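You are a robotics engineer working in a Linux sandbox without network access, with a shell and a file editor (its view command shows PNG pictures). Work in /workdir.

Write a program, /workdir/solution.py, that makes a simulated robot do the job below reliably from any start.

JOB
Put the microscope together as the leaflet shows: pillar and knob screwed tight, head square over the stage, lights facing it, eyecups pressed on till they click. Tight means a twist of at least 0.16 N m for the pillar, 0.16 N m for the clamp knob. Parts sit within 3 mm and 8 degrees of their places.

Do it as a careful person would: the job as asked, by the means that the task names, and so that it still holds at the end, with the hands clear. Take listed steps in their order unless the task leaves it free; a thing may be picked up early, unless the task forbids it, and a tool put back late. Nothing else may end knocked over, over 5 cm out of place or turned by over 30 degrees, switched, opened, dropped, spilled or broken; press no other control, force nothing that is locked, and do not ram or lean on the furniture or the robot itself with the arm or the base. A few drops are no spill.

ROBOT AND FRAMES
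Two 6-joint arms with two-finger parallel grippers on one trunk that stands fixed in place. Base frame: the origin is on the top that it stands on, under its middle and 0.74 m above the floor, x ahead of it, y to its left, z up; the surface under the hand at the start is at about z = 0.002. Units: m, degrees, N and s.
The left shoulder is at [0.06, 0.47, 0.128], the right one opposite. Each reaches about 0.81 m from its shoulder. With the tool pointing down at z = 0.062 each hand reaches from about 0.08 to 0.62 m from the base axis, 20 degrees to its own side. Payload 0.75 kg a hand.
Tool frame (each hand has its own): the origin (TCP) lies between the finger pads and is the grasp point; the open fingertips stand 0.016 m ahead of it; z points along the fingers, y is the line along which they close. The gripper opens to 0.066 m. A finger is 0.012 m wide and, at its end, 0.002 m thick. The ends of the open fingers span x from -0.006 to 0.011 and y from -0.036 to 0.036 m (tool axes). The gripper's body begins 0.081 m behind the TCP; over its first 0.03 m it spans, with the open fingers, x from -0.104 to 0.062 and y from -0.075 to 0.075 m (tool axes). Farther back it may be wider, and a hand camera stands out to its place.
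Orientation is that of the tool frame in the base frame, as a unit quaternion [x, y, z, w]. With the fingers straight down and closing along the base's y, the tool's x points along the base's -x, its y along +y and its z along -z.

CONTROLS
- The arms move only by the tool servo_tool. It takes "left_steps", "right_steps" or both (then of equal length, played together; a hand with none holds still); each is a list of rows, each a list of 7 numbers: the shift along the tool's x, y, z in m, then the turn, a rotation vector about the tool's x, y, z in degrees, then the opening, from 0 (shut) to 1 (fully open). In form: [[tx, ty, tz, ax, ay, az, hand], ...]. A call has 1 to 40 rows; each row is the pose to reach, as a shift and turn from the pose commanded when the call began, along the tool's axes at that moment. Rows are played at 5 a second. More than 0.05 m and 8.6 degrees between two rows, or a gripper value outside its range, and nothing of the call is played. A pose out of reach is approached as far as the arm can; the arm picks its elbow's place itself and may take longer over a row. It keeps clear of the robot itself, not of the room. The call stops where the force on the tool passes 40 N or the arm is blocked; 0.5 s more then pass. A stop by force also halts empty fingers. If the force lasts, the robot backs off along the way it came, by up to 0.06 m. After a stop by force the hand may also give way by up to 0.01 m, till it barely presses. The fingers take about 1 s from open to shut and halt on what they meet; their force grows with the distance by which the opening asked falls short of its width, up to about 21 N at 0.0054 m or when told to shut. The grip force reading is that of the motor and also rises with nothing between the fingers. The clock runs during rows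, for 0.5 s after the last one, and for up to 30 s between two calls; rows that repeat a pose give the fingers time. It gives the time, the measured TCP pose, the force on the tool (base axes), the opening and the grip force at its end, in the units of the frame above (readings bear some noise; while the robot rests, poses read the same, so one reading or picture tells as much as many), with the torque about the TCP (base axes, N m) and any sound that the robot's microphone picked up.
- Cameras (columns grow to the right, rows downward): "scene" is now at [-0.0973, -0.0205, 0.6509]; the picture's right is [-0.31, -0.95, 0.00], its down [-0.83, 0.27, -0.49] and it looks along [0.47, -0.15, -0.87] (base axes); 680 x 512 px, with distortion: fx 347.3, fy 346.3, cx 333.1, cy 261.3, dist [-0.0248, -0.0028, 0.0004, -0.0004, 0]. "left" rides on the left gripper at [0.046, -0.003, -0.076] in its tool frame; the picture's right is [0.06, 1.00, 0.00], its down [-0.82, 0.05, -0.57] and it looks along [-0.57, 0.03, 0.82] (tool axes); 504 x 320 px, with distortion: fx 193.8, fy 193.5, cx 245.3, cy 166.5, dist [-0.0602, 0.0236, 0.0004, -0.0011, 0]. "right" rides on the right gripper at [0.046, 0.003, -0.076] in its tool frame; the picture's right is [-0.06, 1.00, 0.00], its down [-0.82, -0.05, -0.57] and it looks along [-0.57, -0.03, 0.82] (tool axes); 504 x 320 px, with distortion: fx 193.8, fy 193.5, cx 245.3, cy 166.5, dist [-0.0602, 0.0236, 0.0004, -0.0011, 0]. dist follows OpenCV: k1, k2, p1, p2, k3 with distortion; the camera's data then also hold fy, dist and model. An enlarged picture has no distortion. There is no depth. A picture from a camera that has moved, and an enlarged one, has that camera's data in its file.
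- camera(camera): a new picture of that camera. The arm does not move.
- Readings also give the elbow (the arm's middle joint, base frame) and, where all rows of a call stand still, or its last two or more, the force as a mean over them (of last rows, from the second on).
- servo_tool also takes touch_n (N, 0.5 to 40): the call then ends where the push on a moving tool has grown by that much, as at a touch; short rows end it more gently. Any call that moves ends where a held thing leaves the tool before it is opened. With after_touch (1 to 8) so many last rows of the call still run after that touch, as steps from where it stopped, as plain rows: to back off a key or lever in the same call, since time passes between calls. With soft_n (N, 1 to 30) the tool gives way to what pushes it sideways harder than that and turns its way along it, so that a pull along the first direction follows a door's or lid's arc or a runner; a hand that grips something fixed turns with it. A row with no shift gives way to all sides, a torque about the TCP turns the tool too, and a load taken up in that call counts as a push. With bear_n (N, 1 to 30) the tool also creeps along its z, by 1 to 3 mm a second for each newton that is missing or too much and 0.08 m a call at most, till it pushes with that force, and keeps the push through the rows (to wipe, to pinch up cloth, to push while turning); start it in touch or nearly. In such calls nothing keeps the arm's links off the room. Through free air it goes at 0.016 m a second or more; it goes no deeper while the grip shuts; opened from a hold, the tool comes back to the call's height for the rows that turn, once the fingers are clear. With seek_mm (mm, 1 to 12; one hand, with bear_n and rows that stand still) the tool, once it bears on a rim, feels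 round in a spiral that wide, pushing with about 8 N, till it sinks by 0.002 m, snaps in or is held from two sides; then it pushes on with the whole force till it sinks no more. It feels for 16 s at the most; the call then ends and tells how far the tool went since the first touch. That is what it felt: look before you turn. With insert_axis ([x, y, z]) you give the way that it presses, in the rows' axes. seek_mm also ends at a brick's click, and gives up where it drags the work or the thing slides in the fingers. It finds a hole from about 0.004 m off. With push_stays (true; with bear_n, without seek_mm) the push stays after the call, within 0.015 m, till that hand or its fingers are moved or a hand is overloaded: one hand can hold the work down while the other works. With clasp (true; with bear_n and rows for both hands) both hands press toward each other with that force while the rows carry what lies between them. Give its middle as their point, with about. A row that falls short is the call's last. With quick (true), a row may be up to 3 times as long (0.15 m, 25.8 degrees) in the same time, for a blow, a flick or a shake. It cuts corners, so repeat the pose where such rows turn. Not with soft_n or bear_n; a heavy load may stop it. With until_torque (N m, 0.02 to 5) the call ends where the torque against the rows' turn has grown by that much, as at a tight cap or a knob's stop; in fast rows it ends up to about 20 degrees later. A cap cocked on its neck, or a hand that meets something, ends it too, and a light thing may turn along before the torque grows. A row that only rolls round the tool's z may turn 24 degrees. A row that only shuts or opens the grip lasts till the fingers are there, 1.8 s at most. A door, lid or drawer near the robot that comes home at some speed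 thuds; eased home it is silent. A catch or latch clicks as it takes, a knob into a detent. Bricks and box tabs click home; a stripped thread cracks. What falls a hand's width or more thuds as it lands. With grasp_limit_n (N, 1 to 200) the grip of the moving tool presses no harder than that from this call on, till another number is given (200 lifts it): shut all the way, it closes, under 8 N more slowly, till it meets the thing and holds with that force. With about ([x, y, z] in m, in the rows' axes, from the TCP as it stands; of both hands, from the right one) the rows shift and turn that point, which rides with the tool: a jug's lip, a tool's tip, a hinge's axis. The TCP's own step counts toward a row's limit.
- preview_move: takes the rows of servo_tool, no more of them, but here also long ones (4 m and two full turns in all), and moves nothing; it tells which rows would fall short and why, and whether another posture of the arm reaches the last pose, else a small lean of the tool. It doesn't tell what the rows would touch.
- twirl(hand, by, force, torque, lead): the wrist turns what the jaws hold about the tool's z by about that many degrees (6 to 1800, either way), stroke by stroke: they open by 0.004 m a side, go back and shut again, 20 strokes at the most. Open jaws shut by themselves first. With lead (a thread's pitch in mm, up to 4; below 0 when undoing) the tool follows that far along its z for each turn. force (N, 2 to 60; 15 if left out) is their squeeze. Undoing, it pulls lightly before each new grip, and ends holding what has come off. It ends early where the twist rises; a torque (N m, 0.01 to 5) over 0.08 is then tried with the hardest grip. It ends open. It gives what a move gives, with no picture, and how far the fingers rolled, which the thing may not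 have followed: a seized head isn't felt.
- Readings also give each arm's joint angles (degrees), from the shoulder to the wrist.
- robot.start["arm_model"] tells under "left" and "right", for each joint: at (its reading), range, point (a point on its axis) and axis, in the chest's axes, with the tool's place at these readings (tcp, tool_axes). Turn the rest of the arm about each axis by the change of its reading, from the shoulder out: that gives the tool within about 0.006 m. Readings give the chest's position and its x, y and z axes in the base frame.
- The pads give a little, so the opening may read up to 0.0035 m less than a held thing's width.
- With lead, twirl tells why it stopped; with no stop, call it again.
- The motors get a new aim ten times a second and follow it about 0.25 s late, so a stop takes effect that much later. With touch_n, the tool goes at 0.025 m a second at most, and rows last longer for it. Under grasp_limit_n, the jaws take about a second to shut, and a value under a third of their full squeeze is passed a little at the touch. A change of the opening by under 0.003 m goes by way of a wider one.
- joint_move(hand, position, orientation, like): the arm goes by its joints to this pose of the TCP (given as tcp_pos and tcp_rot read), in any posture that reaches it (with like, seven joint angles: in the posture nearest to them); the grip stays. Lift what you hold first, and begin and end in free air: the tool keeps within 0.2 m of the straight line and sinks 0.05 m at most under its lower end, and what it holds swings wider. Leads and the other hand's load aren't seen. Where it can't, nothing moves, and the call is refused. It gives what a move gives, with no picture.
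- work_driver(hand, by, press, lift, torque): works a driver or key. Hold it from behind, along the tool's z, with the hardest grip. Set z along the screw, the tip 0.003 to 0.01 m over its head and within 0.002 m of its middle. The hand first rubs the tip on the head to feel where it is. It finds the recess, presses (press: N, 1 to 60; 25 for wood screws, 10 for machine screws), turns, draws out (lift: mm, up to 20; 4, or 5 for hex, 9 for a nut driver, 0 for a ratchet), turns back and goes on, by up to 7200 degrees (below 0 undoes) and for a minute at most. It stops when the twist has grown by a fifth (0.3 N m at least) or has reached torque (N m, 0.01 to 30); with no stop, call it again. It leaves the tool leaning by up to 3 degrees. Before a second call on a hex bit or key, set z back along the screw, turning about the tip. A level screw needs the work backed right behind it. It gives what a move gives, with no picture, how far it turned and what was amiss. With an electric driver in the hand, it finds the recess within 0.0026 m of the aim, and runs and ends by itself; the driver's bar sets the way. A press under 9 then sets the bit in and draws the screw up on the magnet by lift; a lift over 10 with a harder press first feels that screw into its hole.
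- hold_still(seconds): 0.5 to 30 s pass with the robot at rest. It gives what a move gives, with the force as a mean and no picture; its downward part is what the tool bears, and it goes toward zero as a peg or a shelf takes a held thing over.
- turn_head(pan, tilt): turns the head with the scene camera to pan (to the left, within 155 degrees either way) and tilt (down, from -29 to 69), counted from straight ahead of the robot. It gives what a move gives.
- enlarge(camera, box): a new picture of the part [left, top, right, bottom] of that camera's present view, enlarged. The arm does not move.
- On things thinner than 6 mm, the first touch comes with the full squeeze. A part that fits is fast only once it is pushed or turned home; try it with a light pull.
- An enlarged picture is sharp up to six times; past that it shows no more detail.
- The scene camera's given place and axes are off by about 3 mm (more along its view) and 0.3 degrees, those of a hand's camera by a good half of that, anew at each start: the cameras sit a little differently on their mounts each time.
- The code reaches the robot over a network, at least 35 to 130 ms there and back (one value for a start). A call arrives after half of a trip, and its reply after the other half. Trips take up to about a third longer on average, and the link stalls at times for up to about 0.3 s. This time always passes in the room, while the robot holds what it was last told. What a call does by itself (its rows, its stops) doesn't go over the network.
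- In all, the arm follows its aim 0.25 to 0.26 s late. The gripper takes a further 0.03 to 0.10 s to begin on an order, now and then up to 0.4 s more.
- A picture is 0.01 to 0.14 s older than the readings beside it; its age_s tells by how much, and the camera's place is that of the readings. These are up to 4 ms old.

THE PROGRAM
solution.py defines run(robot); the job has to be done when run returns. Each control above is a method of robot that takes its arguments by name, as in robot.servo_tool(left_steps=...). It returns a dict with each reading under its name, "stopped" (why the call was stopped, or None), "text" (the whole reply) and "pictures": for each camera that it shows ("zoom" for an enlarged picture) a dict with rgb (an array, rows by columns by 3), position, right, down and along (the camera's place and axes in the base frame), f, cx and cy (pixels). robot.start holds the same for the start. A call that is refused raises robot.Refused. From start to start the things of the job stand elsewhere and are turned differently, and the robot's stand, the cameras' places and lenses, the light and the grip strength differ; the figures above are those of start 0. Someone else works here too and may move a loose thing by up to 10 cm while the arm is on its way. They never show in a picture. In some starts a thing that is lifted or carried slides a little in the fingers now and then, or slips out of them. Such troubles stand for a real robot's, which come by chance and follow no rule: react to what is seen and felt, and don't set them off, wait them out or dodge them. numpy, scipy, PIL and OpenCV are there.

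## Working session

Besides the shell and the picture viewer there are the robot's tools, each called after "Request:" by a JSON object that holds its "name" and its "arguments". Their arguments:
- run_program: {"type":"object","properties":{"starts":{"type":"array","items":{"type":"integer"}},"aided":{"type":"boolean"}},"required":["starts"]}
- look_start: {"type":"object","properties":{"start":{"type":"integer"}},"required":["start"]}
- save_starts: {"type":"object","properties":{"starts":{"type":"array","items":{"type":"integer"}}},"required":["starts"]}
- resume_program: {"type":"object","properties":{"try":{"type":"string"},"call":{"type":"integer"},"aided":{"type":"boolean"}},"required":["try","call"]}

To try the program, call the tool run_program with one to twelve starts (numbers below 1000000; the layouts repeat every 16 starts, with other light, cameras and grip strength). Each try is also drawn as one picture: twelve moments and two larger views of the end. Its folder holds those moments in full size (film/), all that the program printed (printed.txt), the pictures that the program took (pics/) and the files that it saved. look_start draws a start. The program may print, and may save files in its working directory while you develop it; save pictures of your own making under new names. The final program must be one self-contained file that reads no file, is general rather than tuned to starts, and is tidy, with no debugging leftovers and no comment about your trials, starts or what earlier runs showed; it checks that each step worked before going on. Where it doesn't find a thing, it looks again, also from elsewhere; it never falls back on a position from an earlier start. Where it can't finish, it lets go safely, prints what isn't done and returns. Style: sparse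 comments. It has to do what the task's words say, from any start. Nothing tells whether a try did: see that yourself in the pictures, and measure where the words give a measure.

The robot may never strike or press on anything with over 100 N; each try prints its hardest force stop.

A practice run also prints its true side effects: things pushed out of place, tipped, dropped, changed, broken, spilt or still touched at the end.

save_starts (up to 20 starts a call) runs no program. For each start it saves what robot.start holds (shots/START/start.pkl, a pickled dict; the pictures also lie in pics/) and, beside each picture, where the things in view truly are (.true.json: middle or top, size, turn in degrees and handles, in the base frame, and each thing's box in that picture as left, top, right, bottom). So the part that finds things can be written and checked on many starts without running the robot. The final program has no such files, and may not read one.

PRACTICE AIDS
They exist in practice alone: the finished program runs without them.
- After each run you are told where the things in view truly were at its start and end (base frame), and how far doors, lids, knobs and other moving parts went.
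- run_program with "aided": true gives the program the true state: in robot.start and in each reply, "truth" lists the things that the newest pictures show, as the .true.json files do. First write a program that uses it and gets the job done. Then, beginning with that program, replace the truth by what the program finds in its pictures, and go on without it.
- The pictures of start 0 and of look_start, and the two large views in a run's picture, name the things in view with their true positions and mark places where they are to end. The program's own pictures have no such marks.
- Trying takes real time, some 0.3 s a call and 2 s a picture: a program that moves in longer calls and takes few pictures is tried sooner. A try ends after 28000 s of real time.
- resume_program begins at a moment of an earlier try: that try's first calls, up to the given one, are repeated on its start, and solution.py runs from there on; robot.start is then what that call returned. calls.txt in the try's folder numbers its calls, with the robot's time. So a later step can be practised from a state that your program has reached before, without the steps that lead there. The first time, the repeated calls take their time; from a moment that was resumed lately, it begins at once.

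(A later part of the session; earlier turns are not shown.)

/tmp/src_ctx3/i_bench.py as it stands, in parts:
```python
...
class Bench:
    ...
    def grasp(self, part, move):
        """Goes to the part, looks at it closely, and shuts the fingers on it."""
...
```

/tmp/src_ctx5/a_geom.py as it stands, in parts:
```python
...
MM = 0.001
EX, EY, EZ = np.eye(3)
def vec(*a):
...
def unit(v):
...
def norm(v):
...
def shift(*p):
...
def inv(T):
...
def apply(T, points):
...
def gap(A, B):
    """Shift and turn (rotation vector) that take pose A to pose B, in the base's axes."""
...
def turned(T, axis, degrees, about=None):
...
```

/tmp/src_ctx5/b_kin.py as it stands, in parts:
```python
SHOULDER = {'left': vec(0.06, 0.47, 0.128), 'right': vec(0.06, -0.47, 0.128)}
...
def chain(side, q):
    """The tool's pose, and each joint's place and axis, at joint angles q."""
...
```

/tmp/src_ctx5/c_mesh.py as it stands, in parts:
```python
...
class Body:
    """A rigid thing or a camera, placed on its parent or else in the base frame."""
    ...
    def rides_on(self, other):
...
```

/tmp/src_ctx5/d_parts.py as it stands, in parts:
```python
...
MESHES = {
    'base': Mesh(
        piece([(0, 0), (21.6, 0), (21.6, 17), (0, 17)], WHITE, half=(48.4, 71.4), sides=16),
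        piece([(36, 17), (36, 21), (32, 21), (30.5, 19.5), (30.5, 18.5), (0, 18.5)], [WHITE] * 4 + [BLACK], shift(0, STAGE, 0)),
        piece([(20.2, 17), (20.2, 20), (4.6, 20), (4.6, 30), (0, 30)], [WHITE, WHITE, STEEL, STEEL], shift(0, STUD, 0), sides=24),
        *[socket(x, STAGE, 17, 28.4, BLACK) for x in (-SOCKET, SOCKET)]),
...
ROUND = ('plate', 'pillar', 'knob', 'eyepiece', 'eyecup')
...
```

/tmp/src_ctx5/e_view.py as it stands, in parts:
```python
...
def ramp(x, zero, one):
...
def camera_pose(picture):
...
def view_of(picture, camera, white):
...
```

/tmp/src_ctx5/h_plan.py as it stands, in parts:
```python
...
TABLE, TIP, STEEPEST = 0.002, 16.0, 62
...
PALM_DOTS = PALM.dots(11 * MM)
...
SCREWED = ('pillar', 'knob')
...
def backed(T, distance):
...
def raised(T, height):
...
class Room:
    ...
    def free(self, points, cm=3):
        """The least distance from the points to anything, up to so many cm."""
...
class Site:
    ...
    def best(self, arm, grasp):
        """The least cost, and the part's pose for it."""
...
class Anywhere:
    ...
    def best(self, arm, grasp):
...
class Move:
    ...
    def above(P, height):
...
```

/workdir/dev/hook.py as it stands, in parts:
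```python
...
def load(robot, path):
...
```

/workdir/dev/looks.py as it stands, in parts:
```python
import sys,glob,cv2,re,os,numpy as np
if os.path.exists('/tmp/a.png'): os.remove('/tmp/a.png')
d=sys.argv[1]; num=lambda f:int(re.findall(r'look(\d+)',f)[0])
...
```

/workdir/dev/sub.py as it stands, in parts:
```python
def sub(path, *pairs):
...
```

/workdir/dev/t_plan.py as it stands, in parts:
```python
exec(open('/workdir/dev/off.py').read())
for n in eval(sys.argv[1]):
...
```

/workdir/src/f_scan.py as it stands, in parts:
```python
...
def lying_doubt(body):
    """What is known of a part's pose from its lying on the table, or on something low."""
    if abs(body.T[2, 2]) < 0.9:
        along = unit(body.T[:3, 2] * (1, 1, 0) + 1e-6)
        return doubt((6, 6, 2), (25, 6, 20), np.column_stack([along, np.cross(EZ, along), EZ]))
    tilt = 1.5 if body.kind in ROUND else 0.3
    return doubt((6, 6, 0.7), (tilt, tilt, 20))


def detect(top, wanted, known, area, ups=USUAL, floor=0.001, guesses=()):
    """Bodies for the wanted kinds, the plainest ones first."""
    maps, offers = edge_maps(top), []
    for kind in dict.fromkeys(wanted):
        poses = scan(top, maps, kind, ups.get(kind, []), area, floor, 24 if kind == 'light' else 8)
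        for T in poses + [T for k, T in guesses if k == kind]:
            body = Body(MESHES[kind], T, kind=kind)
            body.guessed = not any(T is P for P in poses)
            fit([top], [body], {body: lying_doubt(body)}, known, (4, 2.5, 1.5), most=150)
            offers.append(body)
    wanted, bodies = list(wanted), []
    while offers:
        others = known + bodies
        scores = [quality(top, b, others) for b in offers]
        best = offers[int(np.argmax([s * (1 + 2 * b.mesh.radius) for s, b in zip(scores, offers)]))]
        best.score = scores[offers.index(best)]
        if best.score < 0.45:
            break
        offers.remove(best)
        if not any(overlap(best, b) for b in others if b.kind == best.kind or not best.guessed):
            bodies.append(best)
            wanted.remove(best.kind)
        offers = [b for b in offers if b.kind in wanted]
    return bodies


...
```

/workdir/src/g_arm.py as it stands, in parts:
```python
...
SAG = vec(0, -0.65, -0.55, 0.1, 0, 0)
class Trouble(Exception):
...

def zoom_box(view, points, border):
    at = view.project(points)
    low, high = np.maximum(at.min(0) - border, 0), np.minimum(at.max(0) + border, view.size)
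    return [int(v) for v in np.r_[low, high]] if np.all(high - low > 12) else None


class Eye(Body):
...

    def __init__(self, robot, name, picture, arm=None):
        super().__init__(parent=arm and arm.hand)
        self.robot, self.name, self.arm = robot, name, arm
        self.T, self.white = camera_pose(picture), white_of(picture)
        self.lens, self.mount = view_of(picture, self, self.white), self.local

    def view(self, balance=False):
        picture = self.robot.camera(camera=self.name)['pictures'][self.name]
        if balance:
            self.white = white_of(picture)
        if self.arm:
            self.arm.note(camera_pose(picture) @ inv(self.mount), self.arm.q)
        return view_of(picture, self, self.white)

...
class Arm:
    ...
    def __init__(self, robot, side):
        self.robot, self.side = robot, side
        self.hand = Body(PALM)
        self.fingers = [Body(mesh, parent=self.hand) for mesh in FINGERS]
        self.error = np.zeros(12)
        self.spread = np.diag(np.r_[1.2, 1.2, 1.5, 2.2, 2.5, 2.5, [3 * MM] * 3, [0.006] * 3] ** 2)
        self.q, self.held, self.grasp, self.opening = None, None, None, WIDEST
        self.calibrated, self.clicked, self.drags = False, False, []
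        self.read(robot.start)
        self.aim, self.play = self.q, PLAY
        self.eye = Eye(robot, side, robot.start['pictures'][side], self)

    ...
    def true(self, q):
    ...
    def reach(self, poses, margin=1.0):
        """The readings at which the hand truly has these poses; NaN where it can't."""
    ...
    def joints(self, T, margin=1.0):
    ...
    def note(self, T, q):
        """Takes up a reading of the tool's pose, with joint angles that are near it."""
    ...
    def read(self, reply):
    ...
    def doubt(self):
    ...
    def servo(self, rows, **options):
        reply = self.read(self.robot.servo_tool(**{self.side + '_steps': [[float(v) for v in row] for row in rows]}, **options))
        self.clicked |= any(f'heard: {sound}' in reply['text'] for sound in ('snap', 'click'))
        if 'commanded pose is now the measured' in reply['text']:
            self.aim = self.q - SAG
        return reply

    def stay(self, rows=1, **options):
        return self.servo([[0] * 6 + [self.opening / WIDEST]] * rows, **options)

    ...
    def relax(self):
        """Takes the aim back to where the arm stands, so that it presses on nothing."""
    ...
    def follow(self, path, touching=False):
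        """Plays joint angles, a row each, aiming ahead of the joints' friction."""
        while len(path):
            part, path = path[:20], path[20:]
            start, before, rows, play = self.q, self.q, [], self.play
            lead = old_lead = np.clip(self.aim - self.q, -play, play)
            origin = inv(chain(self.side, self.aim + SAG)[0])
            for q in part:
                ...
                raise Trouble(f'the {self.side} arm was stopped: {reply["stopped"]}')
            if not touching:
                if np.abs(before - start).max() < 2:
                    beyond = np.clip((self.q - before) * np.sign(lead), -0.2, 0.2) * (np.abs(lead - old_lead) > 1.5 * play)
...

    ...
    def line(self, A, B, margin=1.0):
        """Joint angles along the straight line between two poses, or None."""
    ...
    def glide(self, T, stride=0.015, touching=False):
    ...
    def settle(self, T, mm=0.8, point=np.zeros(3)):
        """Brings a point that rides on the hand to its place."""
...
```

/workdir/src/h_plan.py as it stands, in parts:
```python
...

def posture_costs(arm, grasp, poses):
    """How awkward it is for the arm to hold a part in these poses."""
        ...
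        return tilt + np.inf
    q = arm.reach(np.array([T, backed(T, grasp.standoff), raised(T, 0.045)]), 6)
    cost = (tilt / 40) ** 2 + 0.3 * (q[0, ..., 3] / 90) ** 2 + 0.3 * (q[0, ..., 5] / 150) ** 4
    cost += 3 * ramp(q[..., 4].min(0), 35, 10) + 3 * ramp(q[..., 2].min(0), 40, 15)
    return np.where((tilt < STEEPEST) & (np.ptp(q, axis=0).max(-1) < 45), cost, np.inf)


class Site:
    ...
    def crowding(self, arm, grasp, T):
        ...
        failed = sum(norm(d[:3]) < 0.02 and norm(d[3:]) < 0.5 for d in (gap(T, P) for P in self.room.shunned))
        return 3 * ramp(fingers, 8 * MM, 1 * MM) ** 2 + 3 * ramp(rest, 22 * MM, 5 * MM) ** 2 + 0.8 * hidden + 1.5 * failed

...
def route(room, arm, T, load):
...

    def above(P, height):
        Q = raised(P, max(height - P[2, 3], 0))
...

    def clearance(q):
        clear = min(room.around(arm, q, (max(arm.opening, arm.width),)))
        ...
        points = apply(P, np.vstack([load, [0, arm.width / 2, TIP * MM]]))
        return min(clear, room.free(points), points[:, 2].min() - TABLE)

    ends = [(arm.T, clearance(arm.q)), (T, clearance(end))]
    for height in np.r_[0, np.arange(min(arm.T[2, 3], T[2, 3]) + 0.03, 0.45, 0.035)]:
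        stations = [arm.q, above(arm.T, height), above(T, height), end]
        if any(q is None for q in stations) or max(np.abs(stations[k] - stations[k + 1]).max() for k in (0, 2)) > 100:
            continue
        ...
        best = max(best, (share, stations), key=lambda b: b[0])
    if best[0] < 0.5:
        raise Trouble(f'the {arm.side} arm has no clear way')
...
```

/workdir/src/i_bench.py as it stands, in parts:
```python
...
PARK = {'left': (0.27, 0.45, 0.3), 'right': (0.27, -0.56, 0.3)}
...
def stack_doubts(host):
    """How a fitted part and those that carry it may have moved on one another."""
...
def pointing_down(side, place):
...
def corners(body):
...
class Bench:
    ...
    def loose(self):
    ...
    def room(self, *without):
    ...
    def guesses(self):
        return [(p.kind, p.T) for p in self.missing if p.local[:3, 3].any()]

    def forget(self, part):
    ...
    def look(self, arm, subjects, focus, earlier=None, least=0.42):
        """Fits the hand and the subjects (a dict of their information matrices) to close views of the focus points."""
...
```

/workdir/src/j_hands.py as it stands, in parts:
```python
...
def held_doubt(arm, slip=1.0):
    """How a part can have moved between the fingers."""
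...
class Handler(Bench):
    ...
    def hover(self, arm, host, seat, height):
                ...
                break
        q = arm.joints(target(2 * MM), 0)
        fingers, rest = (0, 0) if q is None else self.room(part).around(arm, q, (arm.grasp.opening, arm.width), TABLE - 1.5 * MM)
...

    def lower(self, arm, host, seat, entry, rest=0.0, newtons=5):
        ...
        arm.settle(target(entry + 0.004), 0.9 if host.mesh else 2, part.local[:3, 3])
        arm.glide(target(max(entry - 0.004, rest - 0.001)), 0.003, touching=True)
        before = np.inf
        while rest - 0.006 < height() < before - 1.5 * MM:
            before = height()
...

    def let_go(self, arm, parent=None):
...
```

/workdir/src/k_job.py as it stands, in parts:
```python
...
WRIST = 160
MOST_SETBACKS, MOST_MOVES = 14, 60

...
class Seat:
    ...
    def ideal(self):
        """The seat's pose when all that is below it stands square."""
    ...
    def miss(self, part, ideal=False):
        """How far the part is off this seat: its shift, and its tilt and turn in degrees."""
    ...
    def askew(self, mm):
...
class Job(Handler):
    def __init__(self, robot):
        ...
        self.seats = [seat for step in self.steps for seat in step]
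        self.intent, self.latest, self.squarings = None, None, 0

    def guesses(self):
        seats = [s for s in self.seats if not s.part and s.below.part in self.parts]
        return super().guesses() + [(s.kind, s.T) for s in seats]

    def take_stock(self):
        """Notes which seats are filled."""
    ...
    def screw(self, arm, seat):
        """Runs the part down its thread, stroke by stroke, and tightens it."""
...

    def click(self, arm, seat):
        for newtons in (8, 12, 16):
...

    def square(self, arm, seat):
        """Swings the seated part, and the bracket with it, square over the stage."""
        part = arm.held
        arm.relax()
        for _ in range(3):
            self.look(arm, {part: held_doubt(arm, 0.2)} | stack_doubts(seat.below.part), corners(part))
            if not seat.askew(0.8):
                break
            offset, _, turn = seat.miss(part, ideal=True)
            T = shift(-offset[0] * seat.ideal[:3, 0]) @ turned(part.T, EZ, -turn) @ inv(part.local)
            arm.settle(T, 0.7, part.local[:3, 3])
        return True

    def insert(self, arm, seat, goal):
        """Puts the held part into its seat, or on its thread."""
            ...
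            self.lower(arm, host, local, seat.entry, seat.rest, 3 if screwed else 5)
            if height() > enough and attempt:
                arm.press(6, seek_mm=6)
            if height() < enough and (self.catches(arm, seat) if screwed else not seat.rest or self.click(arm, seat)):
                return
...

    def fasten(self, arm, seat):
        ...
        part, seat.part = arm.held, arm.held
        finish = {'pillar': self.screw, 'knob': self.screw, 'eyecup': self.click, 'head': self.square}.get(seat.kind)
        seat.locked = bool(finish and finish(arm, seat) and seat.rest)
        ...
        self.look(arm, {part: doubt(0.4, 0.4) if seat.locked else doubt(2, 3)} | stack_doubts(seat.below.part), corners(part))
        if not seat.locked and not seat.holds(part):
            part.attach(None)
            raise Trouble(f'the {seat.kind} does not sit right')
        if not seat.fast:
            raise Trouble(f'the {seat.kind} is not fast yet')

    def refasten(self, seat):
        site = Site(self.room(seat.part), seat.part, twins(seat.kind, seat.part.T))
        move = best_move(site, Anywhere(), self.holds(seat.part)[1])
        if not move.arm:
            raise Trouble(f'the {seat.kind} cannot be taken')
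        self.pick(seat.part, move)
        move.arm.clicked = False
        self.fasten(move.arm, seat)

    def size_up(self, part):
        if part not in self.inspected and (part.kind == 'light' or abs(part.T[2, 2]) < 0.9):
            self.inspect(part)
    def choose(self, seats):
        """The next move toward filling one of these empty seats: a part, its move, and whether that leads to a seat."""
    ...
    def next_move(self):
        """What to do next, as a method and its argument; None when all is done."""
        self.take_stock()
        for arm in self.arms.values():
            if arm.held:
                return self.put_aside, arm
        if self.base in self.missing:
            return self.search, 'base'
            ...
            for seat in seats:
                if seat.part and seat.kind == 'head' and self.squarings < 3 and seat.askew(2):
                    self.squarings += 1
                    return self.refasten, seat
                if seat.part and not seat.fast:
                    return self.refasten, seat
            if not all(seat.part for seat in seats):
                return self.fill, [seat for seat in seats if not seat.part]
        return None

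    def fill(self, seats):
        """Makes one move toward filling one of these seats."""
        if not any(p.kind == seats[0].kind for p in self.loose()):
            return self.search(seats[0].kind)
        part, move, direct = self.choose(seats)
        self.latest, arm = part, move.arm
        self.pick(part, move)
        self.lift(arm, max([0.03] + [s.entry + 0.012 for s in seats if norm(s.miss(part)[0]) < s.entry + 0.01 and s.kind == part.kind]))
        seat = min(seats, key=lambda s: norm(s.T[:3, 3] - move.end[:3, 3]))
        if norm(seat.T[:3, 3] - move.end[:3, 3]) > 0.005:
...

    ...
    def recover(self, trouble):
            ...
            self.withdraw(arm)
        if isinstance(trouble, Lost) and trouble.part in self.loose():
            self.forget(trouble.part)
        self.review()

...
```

```bash
cd /workdir/runs/026_start3; grep -v "^left_\|^chest\|^head pan\|^truth" out.txt | cut -c1-900; python - <<'E'
import pickle,collections,re,numpy as np
d=pickle.load(open('prev.pkl','rb'))
c=collections.Counter(re.sub(r'[\d.]+','#',t)[:330] for q,t in d)
for t,n in c.most_common(12): print(n,t,'\n')
E
```

```text
PREVIEW ['stopped', 'text', 'right hand would fall short', 'truth', 'pictures'] right hand would fall short: row 1, 2, 3, 4 (row 1: the arm would meet the robot's body; short by 0.012 m and 1.0 degrees; another posture of the arm reaches the last pose)
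SERVO None ['stopped', 'text', 'time_s', 'left_tcp_pos', 'left_tcp_rot', 'left_force', 'left_torque', 'left_grip_width', 'left_finger_force', 'left_joint angles', 'left_elbow', 'right_tcp_pos', 'right_tcp_rot', 'right_force', 'right_torque', 'right_grip_width', 'right_finger_force', 'right_joint angles', 'right_elbow', 'right hand out of reach, approached as far as the arm can', "right joints allow a turn about the tool's z of", 'chest position', 'chest axes', 'head pan, tilt', 'truth', 'pictures'] time_s: 5.4
right_tcp_pos: [0.261, -0.4685, 0.0461]
right_tcp_rot: [-0.43, 0.811, 0.209, 0.338]
right_force: [-0.4, -0.8, 2.6]
right_torque: [0.05, 0.04, 0.01]
right_grip_width: 0.0659
right_finger_force: 0.1
right_joint angles: [-44.2, -8.7, 0.0, 155.4, 53.5, 61.6, -138.9]
right_elbow: [0.0702, -0.4773, 0.4366]
right hand out of reach, approached as far as the arm can: row 2 (row 2: the arm would meet the robot's body; short by 0.01 m and 0.0 degrees)
right joints allow a turn about the tool's z of: [120.0, 0.0]
SERVO None ['stopped', 'text', 'time_s', 'left_tcp_pos', 'left_tcp_rot', 'left_force', 'left_torque', 'left_grip_width', 'left_finger_force', 'left_joint angles', 'left_elbow', 'right_tcp_pos', 'right_tcp_rot', 'right_force', 'right_torque', 'right_grip_width', 'right_finger_force', 'right_joint angles', 'right_elbow', 'right hand out of reach, approached as far as the arm can', "right joints allow a turn about the tool's z of", 'chest position', 'chest axes', 'head pan, tilt', 'truth', 'pictures'] time_s: 6.2
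right_tcp_pos: [0.2609, -0.4683, 0.0461]
right_tcp_rot: [-0.431, 0.81, 0.21, 0.338]
right_force: [-0.7, -0.8, 2.4]
right_torque: [0.08, 0.08, 0.05]
right_grip_width: 0.0659
right_finger_force: 0.1
right_joint angles: [-44.2, -8.7, 0.0, 155.4, 53.5, 61.6, -138.9]
right_elbow: [0.0702, -0.4773, 0.4366]
right hand out of reach, approached as far as the arm can: row 1 (row 1: the arm would meet the robot's body; short by 0.01 m and 0.0 degrees)
right joints allow a turn about the tool's z of: [120.0, 0.0]
BACK None time_s: 7.6
right_tcp_pos: [0.2479, -0.4793, 0.0614]
right_tcp_rot: [-0.432, 0.808, 0.218, 0.336]
right_force: [0.9, 0.3, -3.0]
right_torque: [-0.05, 0.0, -0.08]
right_grip_width: 0.0659
right_finger_force: 0.0
right_joint angles: [-49.6, -11.8, 0.0, 154.0, 47.8, 67.8, -136.8]
right_elbow: [0.0581, -0.467, 0.4336]
right hand out of reach, approached as far as the arm can: row 4 (row 4: the arm would meet the robot's body; short by 0.012 m and 0.0 degrees)
right joints allow a turn about the tool's z of: [120.0, -20.0]
130 every row is in reach 

31 right hand would fall short: row #, # (row #: the arm would meet the robot's body; short by # m and # degrees; no clear posture reaches the last pose from here) 

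25 right hand would fall short: row #, #, # (row #: the arm would meet the robot's body; short by # m and # degrees; no clear posture reaches the last pose from here) 

10 right hand would fall short: row # (row #: joint # at its end (# is at the shoulder); short by # m and # degrees; another posture of the arm reaches the last pose) 

8 right hand would fall short: row # (row #: the arm would meet the robot's body; short by # m and # degrees; no clear posture reaches the last pose from here) 

6 right hand would fall short: row #, #, # (row #: the arm would meet the other arm; short by # m and # degrees; another posture of the arm reaches the last pose) 

5 right hand would fall short: row #, #, #, # (row #: the arm would meet the robot's body; short by # m and # degrees; no clear posture reaches the last pose from here) 

5 right hand would fall short: row # (row #: the arm would meet the robot's body; short by # m and # degrees; no clear posture reaches the last pose from here; it does with the tool turned by [-#, #, #] degrees about the base axes) 

4 right hand would fall short: row # (row #: the arm would meet the robot's body; short by # m and # degrees; no clear posture reaches the last pose from here; it does with the tool turned by [-#, #, -#] degrees about the base axes) 

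4 right hand would fall short: row # (row #: the arm would meet the robot's body; short by # m and # degrees; no clear posture reaches the last pose from here; it does with the tool turned by [-#, -#, #] degrees about the base axes) 

4 right hand would fall short: row # (row #: the arm would meet the robot's body; short by # m and # degrees; no clear posture reaches the last pose from here; it does with the tool turned by [#, #, #] degrees about the base axes) 

4 right hand would fall short: row #, # (row #: the arm would meet the other arm; short by # m and # degrees; another posture of the arm reaches the last pose) 
```

```bash
cd /workdir; cat > /tmp/t2.py <<'E'
exec(open('/workdir/dev/off.py').read())
np.set_printoptions(precision=0,suppress=True,linewidth=200)
import re
d=pickle.load(open('/workdir/runs/026_start3/prev.pkl','rb'))
rows=[]
for q,t in d:
    last='7' in t.split('(')[0]
    why='ok' if not last else 'body' if 'body' in t else 'other' if 'other arm' in t else 'joint'
    T,pl,_=chain('right',q); w=pl[3]
    palm=apply(T,PALM_DOTS)
    rows.append((why,q,w,T,palm,t))
    
import collections; print(collections.Counter(r[0] for r in rows))
S=SHOULDER['right']
import matplotlib; matplotlib.use('Agg'); import matplotlib.pyplot as plt
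fig,ax=plt.subplots(2,2,figsize=(16,14))
col={'ok':'g','body':'r','other':'b','joint':'k'}
for why,q,w,T,palm,t in rows:
    ax[0,0].plot([w[1],T[1,3]],[w[0],T[0,3]],'-',c=col[why],lw=.4); ax[0,0].plot(w[1],w[0],'o',c=col[why])
    k=np.linalg.norm((palm-S)[:,:2],axis=1)
    ax[0,1].plot(norm((w-S)[:2]),w[2],'o',c=col[why])
    ax[1,0].plot(norm((w-S)[:2]),k.min(),'o',c=col[why])
    ax[1,1].plot(q[2],k.min(),'o',c=col[why])
ax[0,0].invert_xaxis(); ax[0,0].set_aspect(1)
for a in ax.ravel(): a.grid()
plt.tight_layout(); plt.savefig('/tmp/a.png',dpi=70)
print([t for w,*_,t in rows if w=='other'][:3])
E
python /tmp/t2.py
```

```text
Counter({'ok': 131, 'body': 93, 'other': 19, 'joint': 17})Traceback (most recent call last):
  File "/tmp/t2.py", line 15, in <module>
    import matplotlib; matplotlib.use('Agg'); import matplotlib.pyplot as plt
    ^^^^^^^^^^^^^^^^^
ModuleNotFoundError: No module named 'matplotlib'
```

View /tmp/a.png

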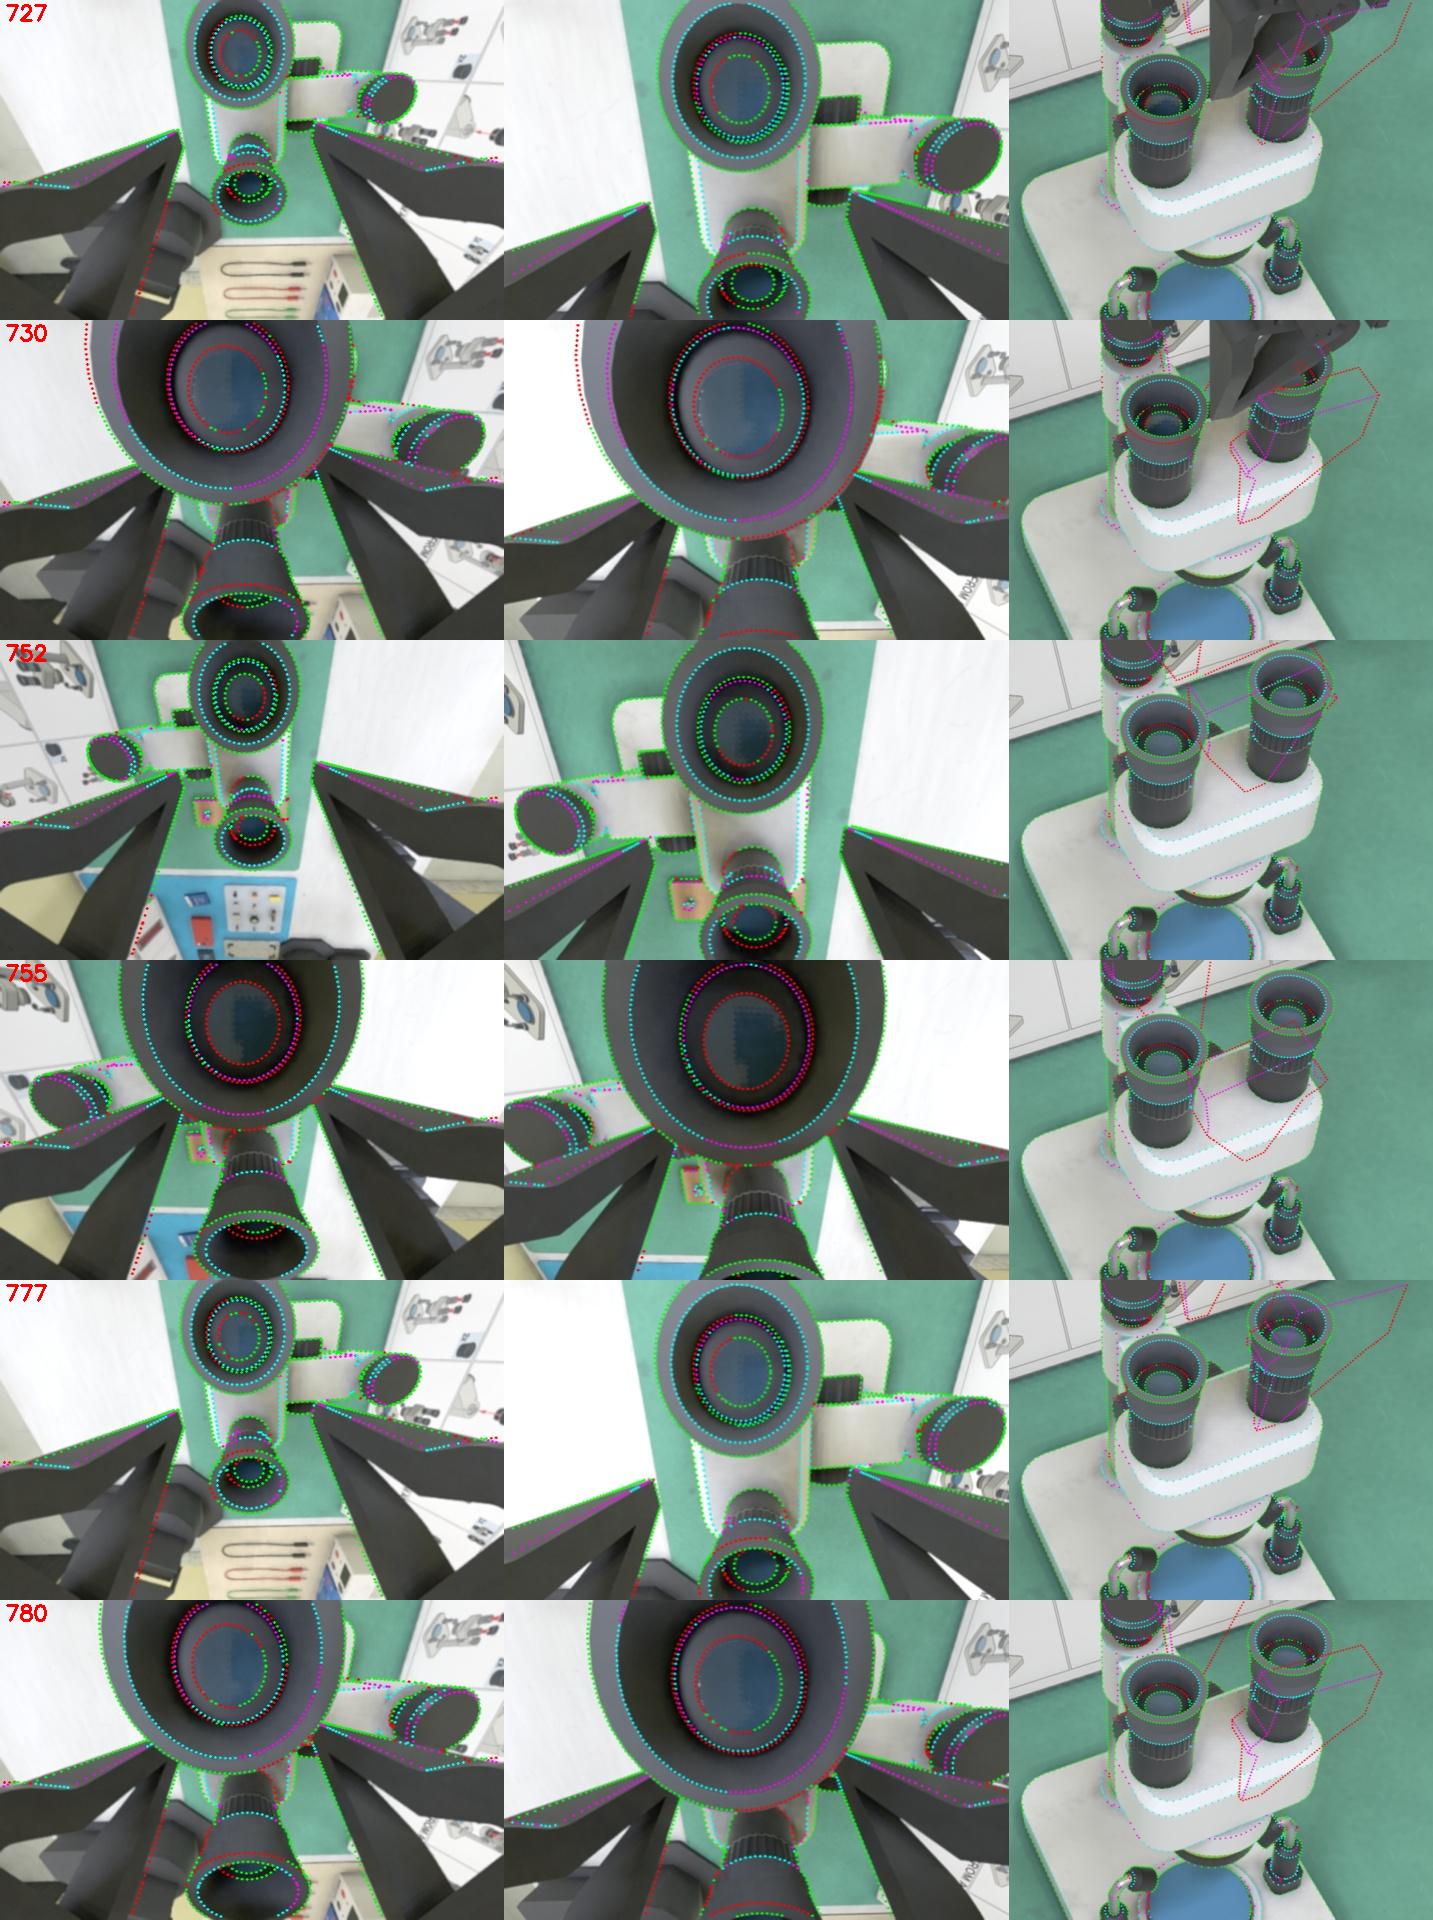

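```bash
cd /workdir; cat > /tmp/t2.py <<'E'
exec(open('/workdir/dev/off.py').read())
np.set_printoptions(precision=0,suppress=True,linewidth=200)
import re
d=pickle.load(open('/workdir/runs/026_start3/prev.pkl','rb'))
rows=[]
for q,t in d:
    last='7' in t.split('(')[0]
    why='ok' if not last else 'body' if 'body' in t else 'other' if 'other arm' in t else 'joint'
    T,pl,_=chain('right',q); w=pl[3]
    palm=apply(T,PALM_DOTS)
    rows.append((why,q,w,T,palm,t))
S=SHOULDER['right']
col={'ok':(0,160,0),'body':(0,0,255),'other':(255,0,0),'joint':(0,0,0)}
def plot(f,xr,yr,name):
    im=np.full((450,600,3),255,np.uint8)
    P=lambda x,y:(int((x-xr[0])/(xr[1]-xr[0])*600),int(450-(y-yr[0])/(yr[1]-yr[0])*450))
    for x in np.linspace(*xr,6): cv2.line(im,P(x,yr[0]),P(x,yr[1]),(220,)*3); cv2.putText(im,f'{x:.3g}',(P(x,0)[0]+2,445),0,.4,(0,0,0))
    for y in np.linspace(*yr,6): cv2.line(im,P(xr[0],y),P(xr[1],y),(220,)*3); cv2.putText(im,f'{y:.3g}',(2,P(0,y)[1]+12),0,.4,(0,0,0))
    for r in rows: cv2.circle(im,P(*f(*r[1:5])),3,col[r[0]],-1)
    cv2.putText(im,name,(200,15),0,.5,(0,0,0)); return im
k=lambda palm:np.linalg.norm((palm-S)[:,:2],axis=1).min()
ims=[plot(lambda q,w,T,p:(-w[1],w[0]),(-.25,.75),(-.15,.45),'wrist -y,x'),plot(lambda q,w,T,p:(norm((w-S)[:2]),w[2]),(0,.5),(.05,.3),'wrist r,z'),
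plot(lambda q,w,T,p:(norm((w-S)[:2]),k(p)),(0,.3),(0,.25),'wrist r, palm r'),plot(lambda q,w,T,p:(q[2],k(p)),(130,180),(0,.25),'q2, palm r')]
cv2.imwrite('/tmp/a.png',np.vstack([np.hstack(ims[:2]),np.hstack(ims[2:])]))
for why,q,w,T,p,t in rows:
    if why in('other',): print(why,q,T[:3,3]*1000,w*1000,t[28:100])
E
python /tmp/t2.py
```

```text
other [73. 31. 80.  5. 68. 76.] [187.   7.  50.] [201.  -5. 249.]  row 6, 7 (row 6: the arm would meet the other arm; short by 0.082 m and
other [ 70.  43.  61.  -3.  51. -29.] [283. 113.  57.] [245.  36. 237.]  row 6, 7 (row 6: the arm would meet the other arm; short by 0.086 m and
other [ 92.  41.  74. -27.  97.  42.] [139. -52.  36.] [ 46.  43. 185.]  row 5, 6, 7 (row 5: the arm would meet the other arm; short by 0.067 m 
other [71. 42. 70. 36. 57. 74.] [152. 102.  32.] [230.  24. 198.]  row 5, 6, 7 (row 5: the arm would meet the other arm; short by 0.004 m 
other [58. 27. 85. -1. 73. -8.] [299. -91.  57.] [305. -73. 256.]  row 7 (row 7: the arm would meet the other arm; short by 0.027 m and 3.
other [ 69.  35.  75.   9.  50. -31.] [243.  73.  48.] [241.   1. 235.]  row 6, 7 (row 6: the arm would meet the other arm; short by 0.072 m and
other [67. 32. 89. 44. 59. 77.] [141.  31.  40.] [241. -39. 198.]  row 6, 7 (row 6: the arm would meet the other arm; short by 0.024 m and
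other [ 65.  38.  72.  10.  67. 100.] [257.  19.  28.] [280.  -6. 225.]  row 6, 7 (row 6: the arm would meet the other arm; short by 0.029 m and
other [ 85.  54.  42.  -1.  90. 124.] [107.  83.  28.] [107. 104. 227.]  row 5, 6, 7 (row 5: the arm would meet the other arm; short by 0.099 m 
other [ 83.  52.  46. -30.  80. -54.] [223.  92.  42.] [126.  97. 217.]  row 5, 6, 7 (row 5: the arm would meet the other arm; short by 0.08 m a
other [ 57.  42.  61.   5.  78. 163.] [334. -11.  46.] [350. -17. 246.]  row 7 (row 7: the arm would meet the other arm; short by 0.062 m and 14
other [  62.   41.   68.   23.   91. -152.] [212. -27.  43.] [311.  -8. 215.]  row 6, 7 (row 6: the arm would meet the other arm; short by 0.006 m and
other [ 71.  53.  55. -31. 113. -68.] [290. -85.  41.] [241.  61. 168.]  row 6, 7 (row 6: the arm would meet the other arm; short by 0.063 m and
other [58. 53. 48.  5. 96. 72.] [314. -23.  17.] [358.  15. 208.]  row 7 (row 7: the arm would meet the other arm; short by 0.071 m and 4.
other [ 55.  50.  49.  10. 100.   8.] [321. -42.  47.] [387. -10. 233.]  row 7 (row 7: the arm would meet the other arm; short by 0.023 m and 2.
other [ 75.  50.  59. -12. 113.   1.] [203. -75.  31.] [200.  63. 176.]  row 5, 6, 7 (row 5: the arm would meet the other arm; short by 0.018 m 
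other [ 58.  32.  77.  10.  77. -90.] [284. -51.  54.] [323. -51. 250.]  row 7 (row 7: the arm would meet the other arm; short by 0.034 m and 9.
other [ 93.  39.  78. -43.  59. 121.] [144.  73.  30.] [ 30.  31. 188.]  row 5, 6, 7 (row 5: the arm would meet the other arm; short by 0.069 m 
other [ 80.  50.  54. -16. 109. 136.] [189. -30.  43.] [154.  82. 205.]  row 5, 6, 7 (row 5: the arm would meet the other arm; short by 0.053 m 
```

View /tmp/a.png

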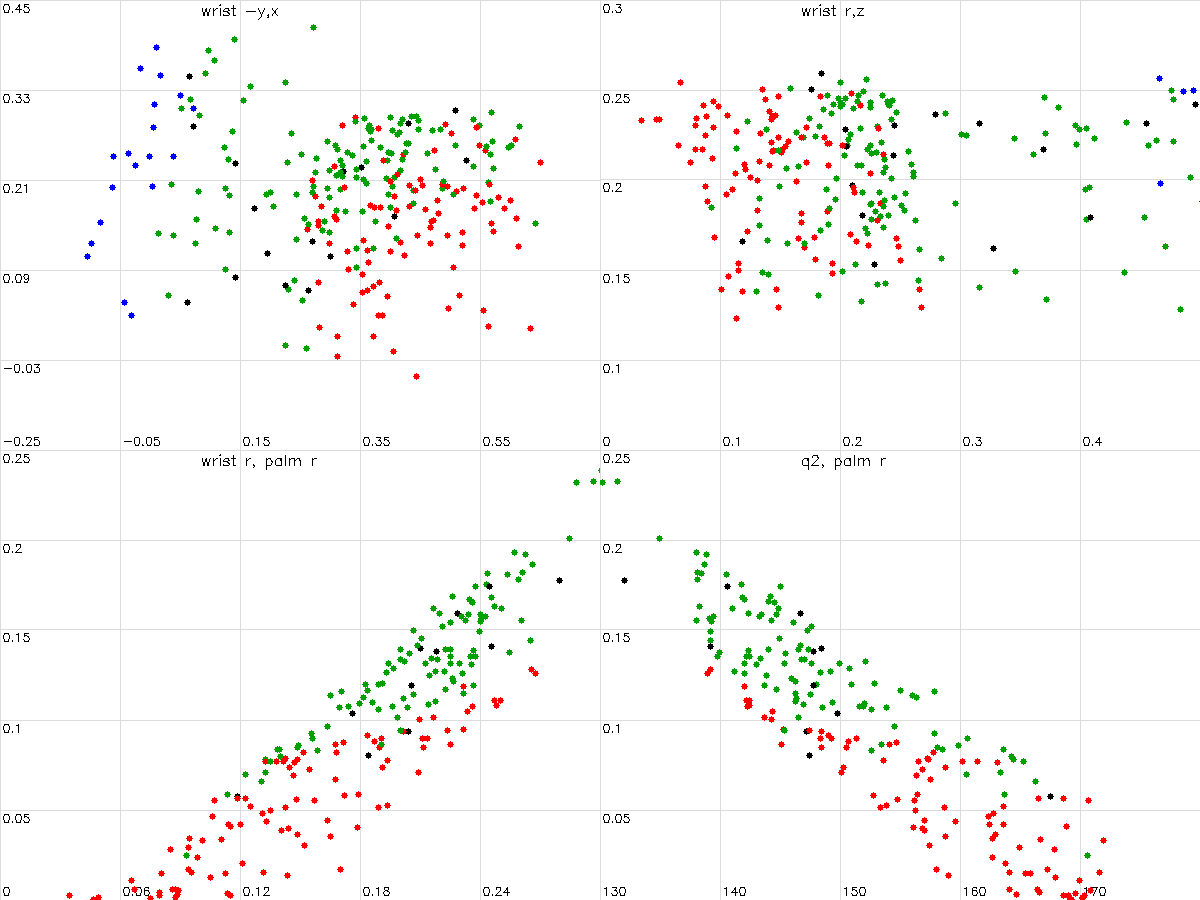

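```bash
cd /workdir; cat > /tmp/t3.py <<'E'
exec(open('/workdir/dev/off.py').read())
np.set_printoptions(precision=3,suppress=True,linewidth=200)
from scipy.optimize import differential_evolution
d=pickle.load(open('/workdir/runs/026_start3/prev.pkl','rb'))
Ts,y,Q=[],[],[]
for q,t in d:
    last='7' in t.split('(')[0]
    why='ok' if not last else 'body' if 'body' in t else 'x'
    if why!='x': Ts.append(chain('right',q)[0]); y.append(why=='body'); Q.append(q)
Ts=np.array(Ts); y=np.array(y); S=SHOULDER['right']; Q=np.array(Q)
def dist(c,z0,z1):
    p=Ts[:,:3,:3]@c+Ts[:,:3,3]-S*(1,1,0)
    return np.sqrt(p[:,0]**2+p[:,1]**2+(p[:,2]-np.clip(p[:,2],z0,z1))**2)
def m(v): return np.minimum(dist(vec(v[0],0,v[1]),0,v[2])-v[3],dist(vec(v[4],0,v[5]),0,v[2])-v[6])
def f(v): return np.sum(np.minimum(np.log1p(np.exp(np.clip(np.where(y,1,-1)*m(v)/0.002,-30,30))),5))
r=differential_evolution(f,[(-.15,0),(-.25,0),(0,.3),(.05,.3),(-.03,.08),(-.25,0),(.05,.3)],seed=0,maxiter=300)
print(r.x,r.fun); M=m(r.x); print('body',np.sort(M[y])[-12:]); print('ok',np.sort(M[~y])[:12])
for q in ([-34,-1.4,157.7,65.5,53.3,-145.6],[-44.2,-8.7,155.4,53.5,61.6,-138.9],[-49.6,-11.8,154,47.8,67.8,-136.8],[53.9,-18.3,156.5,-33.9,38.7,-77.1],[-3.8,-13.5,148.7,14.5,45,-100.6]):
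    Ts=np.array([chain('right',vec(*q))[0]]); print(q,m(r.x))
Ts=np.array([pointing_down('right',PARK['right'])]); print('park',m(r.x))
E
python /tmp/t3.py
```

```text
[-0.01  -0.057  0.148  0.176  0.005 -0.055  0.145] 16.170587047552793
body [-0.01  -0.01  -0.008 -0.007 -0.006 -0.005 -0.004 -0.002 -0.001 -0.001 -0.    -0.   ]
ok [-0.021 -0.018 -0.002 -0.001  0.002  0.003  0.003  0.005  0.005  0.006  0.007  0.008]
[-34, -1.4, 157.7, 65.5, 53.3, -145.6] [0.022]
[-44.2, -8.7, 155.4, 53.5, 61.6, -138.9] [0.011]
[-49.6, -11.8, 154, 47.8, 67.8, -136.8] [0.001]
[53.9, -18.3, 156.5, -33.9, 38.7, -77.1] [0.009]
[-3.8, -13.5, 148.7, 14.5, 45, -100.6] [0.029]
park [0.141]
```

```bash
cd /workdir; cat > /tmp/p1.py <<'E'
exec(open('/workdir/dev/sub.py').read())
sub('src/g_arm.py',
"""        self.robot, self.name, self.arm = robot, name, arm
""","""        self.robot, self.name = robot, name
""",
"self.lens, self.mount = view_of(picture, self, self.white), self.local","self.lens = view_of(picture, self, self.white)",
"""        if self.arm:
            self.arm.note(camera_pose(picture) @ inv(self.mount), self.arm.q)
""","",
"""    def __init__(self, robot, name, picture, arm=None):
        super().__init__(parent=arm and arm.hand)""","""    def __init__(self, robot, name, picture, hand=None):
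        super().__init__(parent=hand)""",
"robot.start['pictures'][side], self)","robot.start['pictures'][side], self.hand)",
"""            self.aim = self.q - SAG
        return reply
""","""            self.aim = self.q - SAG
        elif fell_short(reply):
            self.aim = self.q
        return reply
""",
"""            if not touching:
                if np.abs(before""","""            if fell_short(reply):
                if norm(gap(self.T, self.true(before))[:3]) > 0.008:
                    raise Trouble(f'the {self.side} arm falls short')
            elif not touching:
                if np.abs(before""",
"""def zoom_box(""","""def fell_short(reply):
    return 'out of reach' in reply['text']


def zoom_box(""")
sub('src/f_scan.py',
"""    tilt = 1.5 if body.kind in ROUND else 0.3
    return doubt((6, 6, 0.7), (tilt, tilt, 20))""","""    return doubt((6, 6, 0.7), (1.5, 1.5, 0.3) if body.kind in ROUND else (0.3, 0.3, 20))""",
"""        for T in poses + [T for k, T in guesses if k == kind]:
            body = Body(MESHES[kind], T, kind=kind)
            body.guessed = not any(T is P for P in poses)
""","""        for T, favour in [(T, 0.0) for T in poses] + [(T, favour) for k, T, favour in guesses if k == kind]:
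            body = Body(MESHES[kind], T, kind=kind)
            body.favour = favour
""",
"[s * (1 + 2 * b.mesh.radius) for s, b","[s * (1 + 2 * b.mesh.radius + b.favour) for s, b",
"or not best.guessed","or not best.favour",
'''    """Bodies for the wanted kinds, the plainest ones first."""''','''    """Bodies for the wanted kinds, the plainest ones first; a guess is a kind, a pose, and how much it is favoured."""''')
sub('src/h_plan.py',
"""def posture_costs(""",'''def off_foot(side, T):
    """How far the gripper stays outside the zone round its own arm's foot, which the robot keeps clear."""
    p = T[..., :3, :3] @ vec(-0.01, 0, -0.057) + T[..., :3, 3] - SHOULDER[side]
    p[..., 2] = np.maximum(p[..., 2] - 0.02, 0)
    return np.linalg.norm(p, axis=-1) - 0.18


def posture_costs(''',
"""    q = arm.reach(np.array([T, backed(T, grasp.standoff), raised(T, 0.045)]), 6)
""","""    stances = np.array([T, backed(T, grasp.standoff), raised(T, 0.045)])
    q, clear = arm.reach(stances, 6), off_foot(arm.side, stances).min(0)
""",
"3 * ramp(q[..., 2].min(0), 40, 15)\n","3 * ramp(q[..., 2].min(0), 40, 15) + 5 * ramp(clear, 0.035, 0)\n",
"(tilt < STEEPEST) & (np.ptp","(tilt < STEEPEST) & (clear > 0) & (np.ptp",
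"1.5 * failed","2.5 * failed",
("    def above(P, height):","    def clearance"),'''    def above(P, height, drawn):
        Q = raised(P, max(height - P[2, 3], 0))
        inward = unit((SHOULDER[arm.side] - P[:3, 3]) * (1, 1, 0))
        for pull in np.arange(drawn, 0.2, 0.02):
            q = arm.joints(shift(inward * pull) @ Q)
            if q is not None and q[2] > 22 or pull == 0 and height <= P[2, 3]:
                return q
        return None

''',
"return min(clear, room.free(points), points[:, 2].min() - TABLE)","return min(clear, room.free(points), points[:, 2].min() - TABLE, off_foot(arm.side, P) + 0.008)",
"""    for height in np.r_[0, np.arange(min(arm.T[2, 3], T[2, 3]) + 0.03, 0.45, 0.035)]:
        stations = [arm.q, above(arm.T, height), above(T, height), end]
""","""    heights = np.r_[0, np.arange(min(arm.T[2, 3], T[2, 3]) + 0.03, 0.45, 0.035)]
    for (first, last), height in itertools.product(((0, 0), (0.05, 0), (0, 0.05), (-0.04, -0.04)), heights):
        stations = [arm.q, above(arm.T, height, first), above(T, height, last), end]
""",
"if best[0] < 0.5:","if best[0] < 0.4:")
sub('src/i_bench.py',
"return [(p.kind, p.T) for p in self.missing if p.local[:3, 3].any()]","return [(p.kind, p.T, 0.01) for p in self.missing if p.local[:3, 3].any()]")
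sub('src/j_hands.py',
"arm.joints(target(2 * MM), 0)","arm.joints(target(4 * MM), 0)",
"""        arm.glide(target(max(entry - 0.004, rest - 0.001)), 0.003, touching=True)
        before = np.inf
""","""        goal, before = entry + 0.004, np.inf
        while goal > rest and (goal > entry or height() < goal + 2.5 * MM):
            goal = max(goal - 0.008, rest - 0.001)
            arm.glide(target(goal), 0.003, touching=True)
""")
sub('src/k_job.py',
"[(s.kind, s.T) for s in seats]","[(s.kind, s.T, 0.15) for s in seats]",
"""        self.intent, self.latest, self.squarings = None, None, 0
""","""        self.head = next(seat for seat in self.seats if seat.kind == 'head')
        self.intent, self.latest, self.squarings, self.shuffles = None, None, 0, 0
""",
("    def square(self","    def insert("),'''    def square(self, arm, seat):
        """Swings the head and the bracket square over the stage, by the seated part in the hand."""
        part, head = arm.held, self.head
        arm.relax()
        for _ in range(3):
            self.look(arm, {part: held_doubt(arm, 0.2)} | stack_doubts(seat.below.part), np.vstack([corners(part), corners(head.part)]))
            if not head.askew(0.8):
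                break
            offset, _, turn = head.miss(head.part, ideal=True)
            arm.settle(shift(-offset[0] * head.ideal[:3, 0]) @ turned(arm.T, EZ, -turn, head.part.T[:3, 3]), 0.7, part.local[:3, 3])

''',
"            if height() > enough and attempt:\n","            if height() > (enough if attempt else np.inf) or seat.rest + 0.005 < height() < enough:\n",
("        finish = {'pillar'","        if not seat.locked and not seat.holds"),'''        if not seat.fast:
            seat.locked = self.screw(arm, seat) if seat.kind in SCREWED else self.click(arm)
        if seat is self.head or seat.kind == 'eyecup' and self.squarings:
            self.square(arm, seat)
        self.let_go(arm, seat.below.part)
        hanging, height = part.local, seat.miss(part)[0][2]
        subjects = {part: doubt(0.4, 0.4) if seat.locked else doubt(2, 3)} | stack_doubts(seat.below.part)
        part.local = seat.local if seat.locked else raised(hanging, -np.clip(height - seat.rest, 0, None))
        try:
            self.look(arm, subjects, corners(part))
        except Lost:
            part.local = part.local if seat.locked else hanging
            self.look(arm, subjects, corners(part))
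''',
"def click(self, arm, seat):","def click(self, arm):",
"self.click(arm, seat)","self.click(arm)",
"""                if seat.part and seat.kind == 'head' and self.squarings < 3 and seat.askew(2):
                    self.squarings += 1
                    return self.refasten, seat
""","",
"""                return self.fill, [seat for seat in seats if not seat.part]
        return None
""","""                return self.fill, [seat for seat in seats if not seat.part]
        if self.head.askew(1.6 + 0.2 * self.squarings) and self.squarings < 4:
            self.squarings += 1
            return self.refasten, self.steps[-1][self.squarings % 2]
        return None
""",
"""        part, move, direct = self.choose(seats)
        self.latest, arm = part, move.arm
""","""        part, move, direct = self.choose(seats)
        self.latest, arm, self.shuffles = part, move.arm, 0 if direct else self.shuffles + 1
        if self.shuffles > MOST_SHUFFLES:
            raise Trouble(f'no way was found to bring the {seats[0].kind} to its place')
""",
"MOST_SETBACKS, MOST_MOVES = 14, 60","MOST_SETBACKS, MOST_SHUFFLES, MOST_MOVES = 14, 10, 60",
"""        if isinstance(trouble, Lost) and trouble.part in self.loose():
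            self.forget(trouble.part)
""","""        self.take_stock()
        lost, locked = getattr(trouble, 'part', None), [seat.part for seat in self.seats if seat.locked]
        if lost is not self.base and lost not in locked and [p for p in self.parts if p.rides_on(lost)] == [lost] and not lost.rides_on_hand:
            self.forget(lost)
""")
E
python /tmp/p1.py; grep -n "rides_on_hand" -B6 -A4 src/k_job.py
```

```text
298-            self.shunned.append(self.intent)
299-        self.intent = None
300-        for arm in self.arms.values():
301-            self.withdraw(arm)
302-        self.take_stock()
303-        lost, locked = getattr(trouble, 'part', None), [seat.part for seat in self.seats if seat.locked]
304:        if lost is not self.base and lost not in locked and [p for p in self.parts if p.rides_on(lost)] == [lost] and not lost.rides_on_hand:
305-            self.forget(lost)
306-        self.review()
307-
308-    def assemble(self):
```

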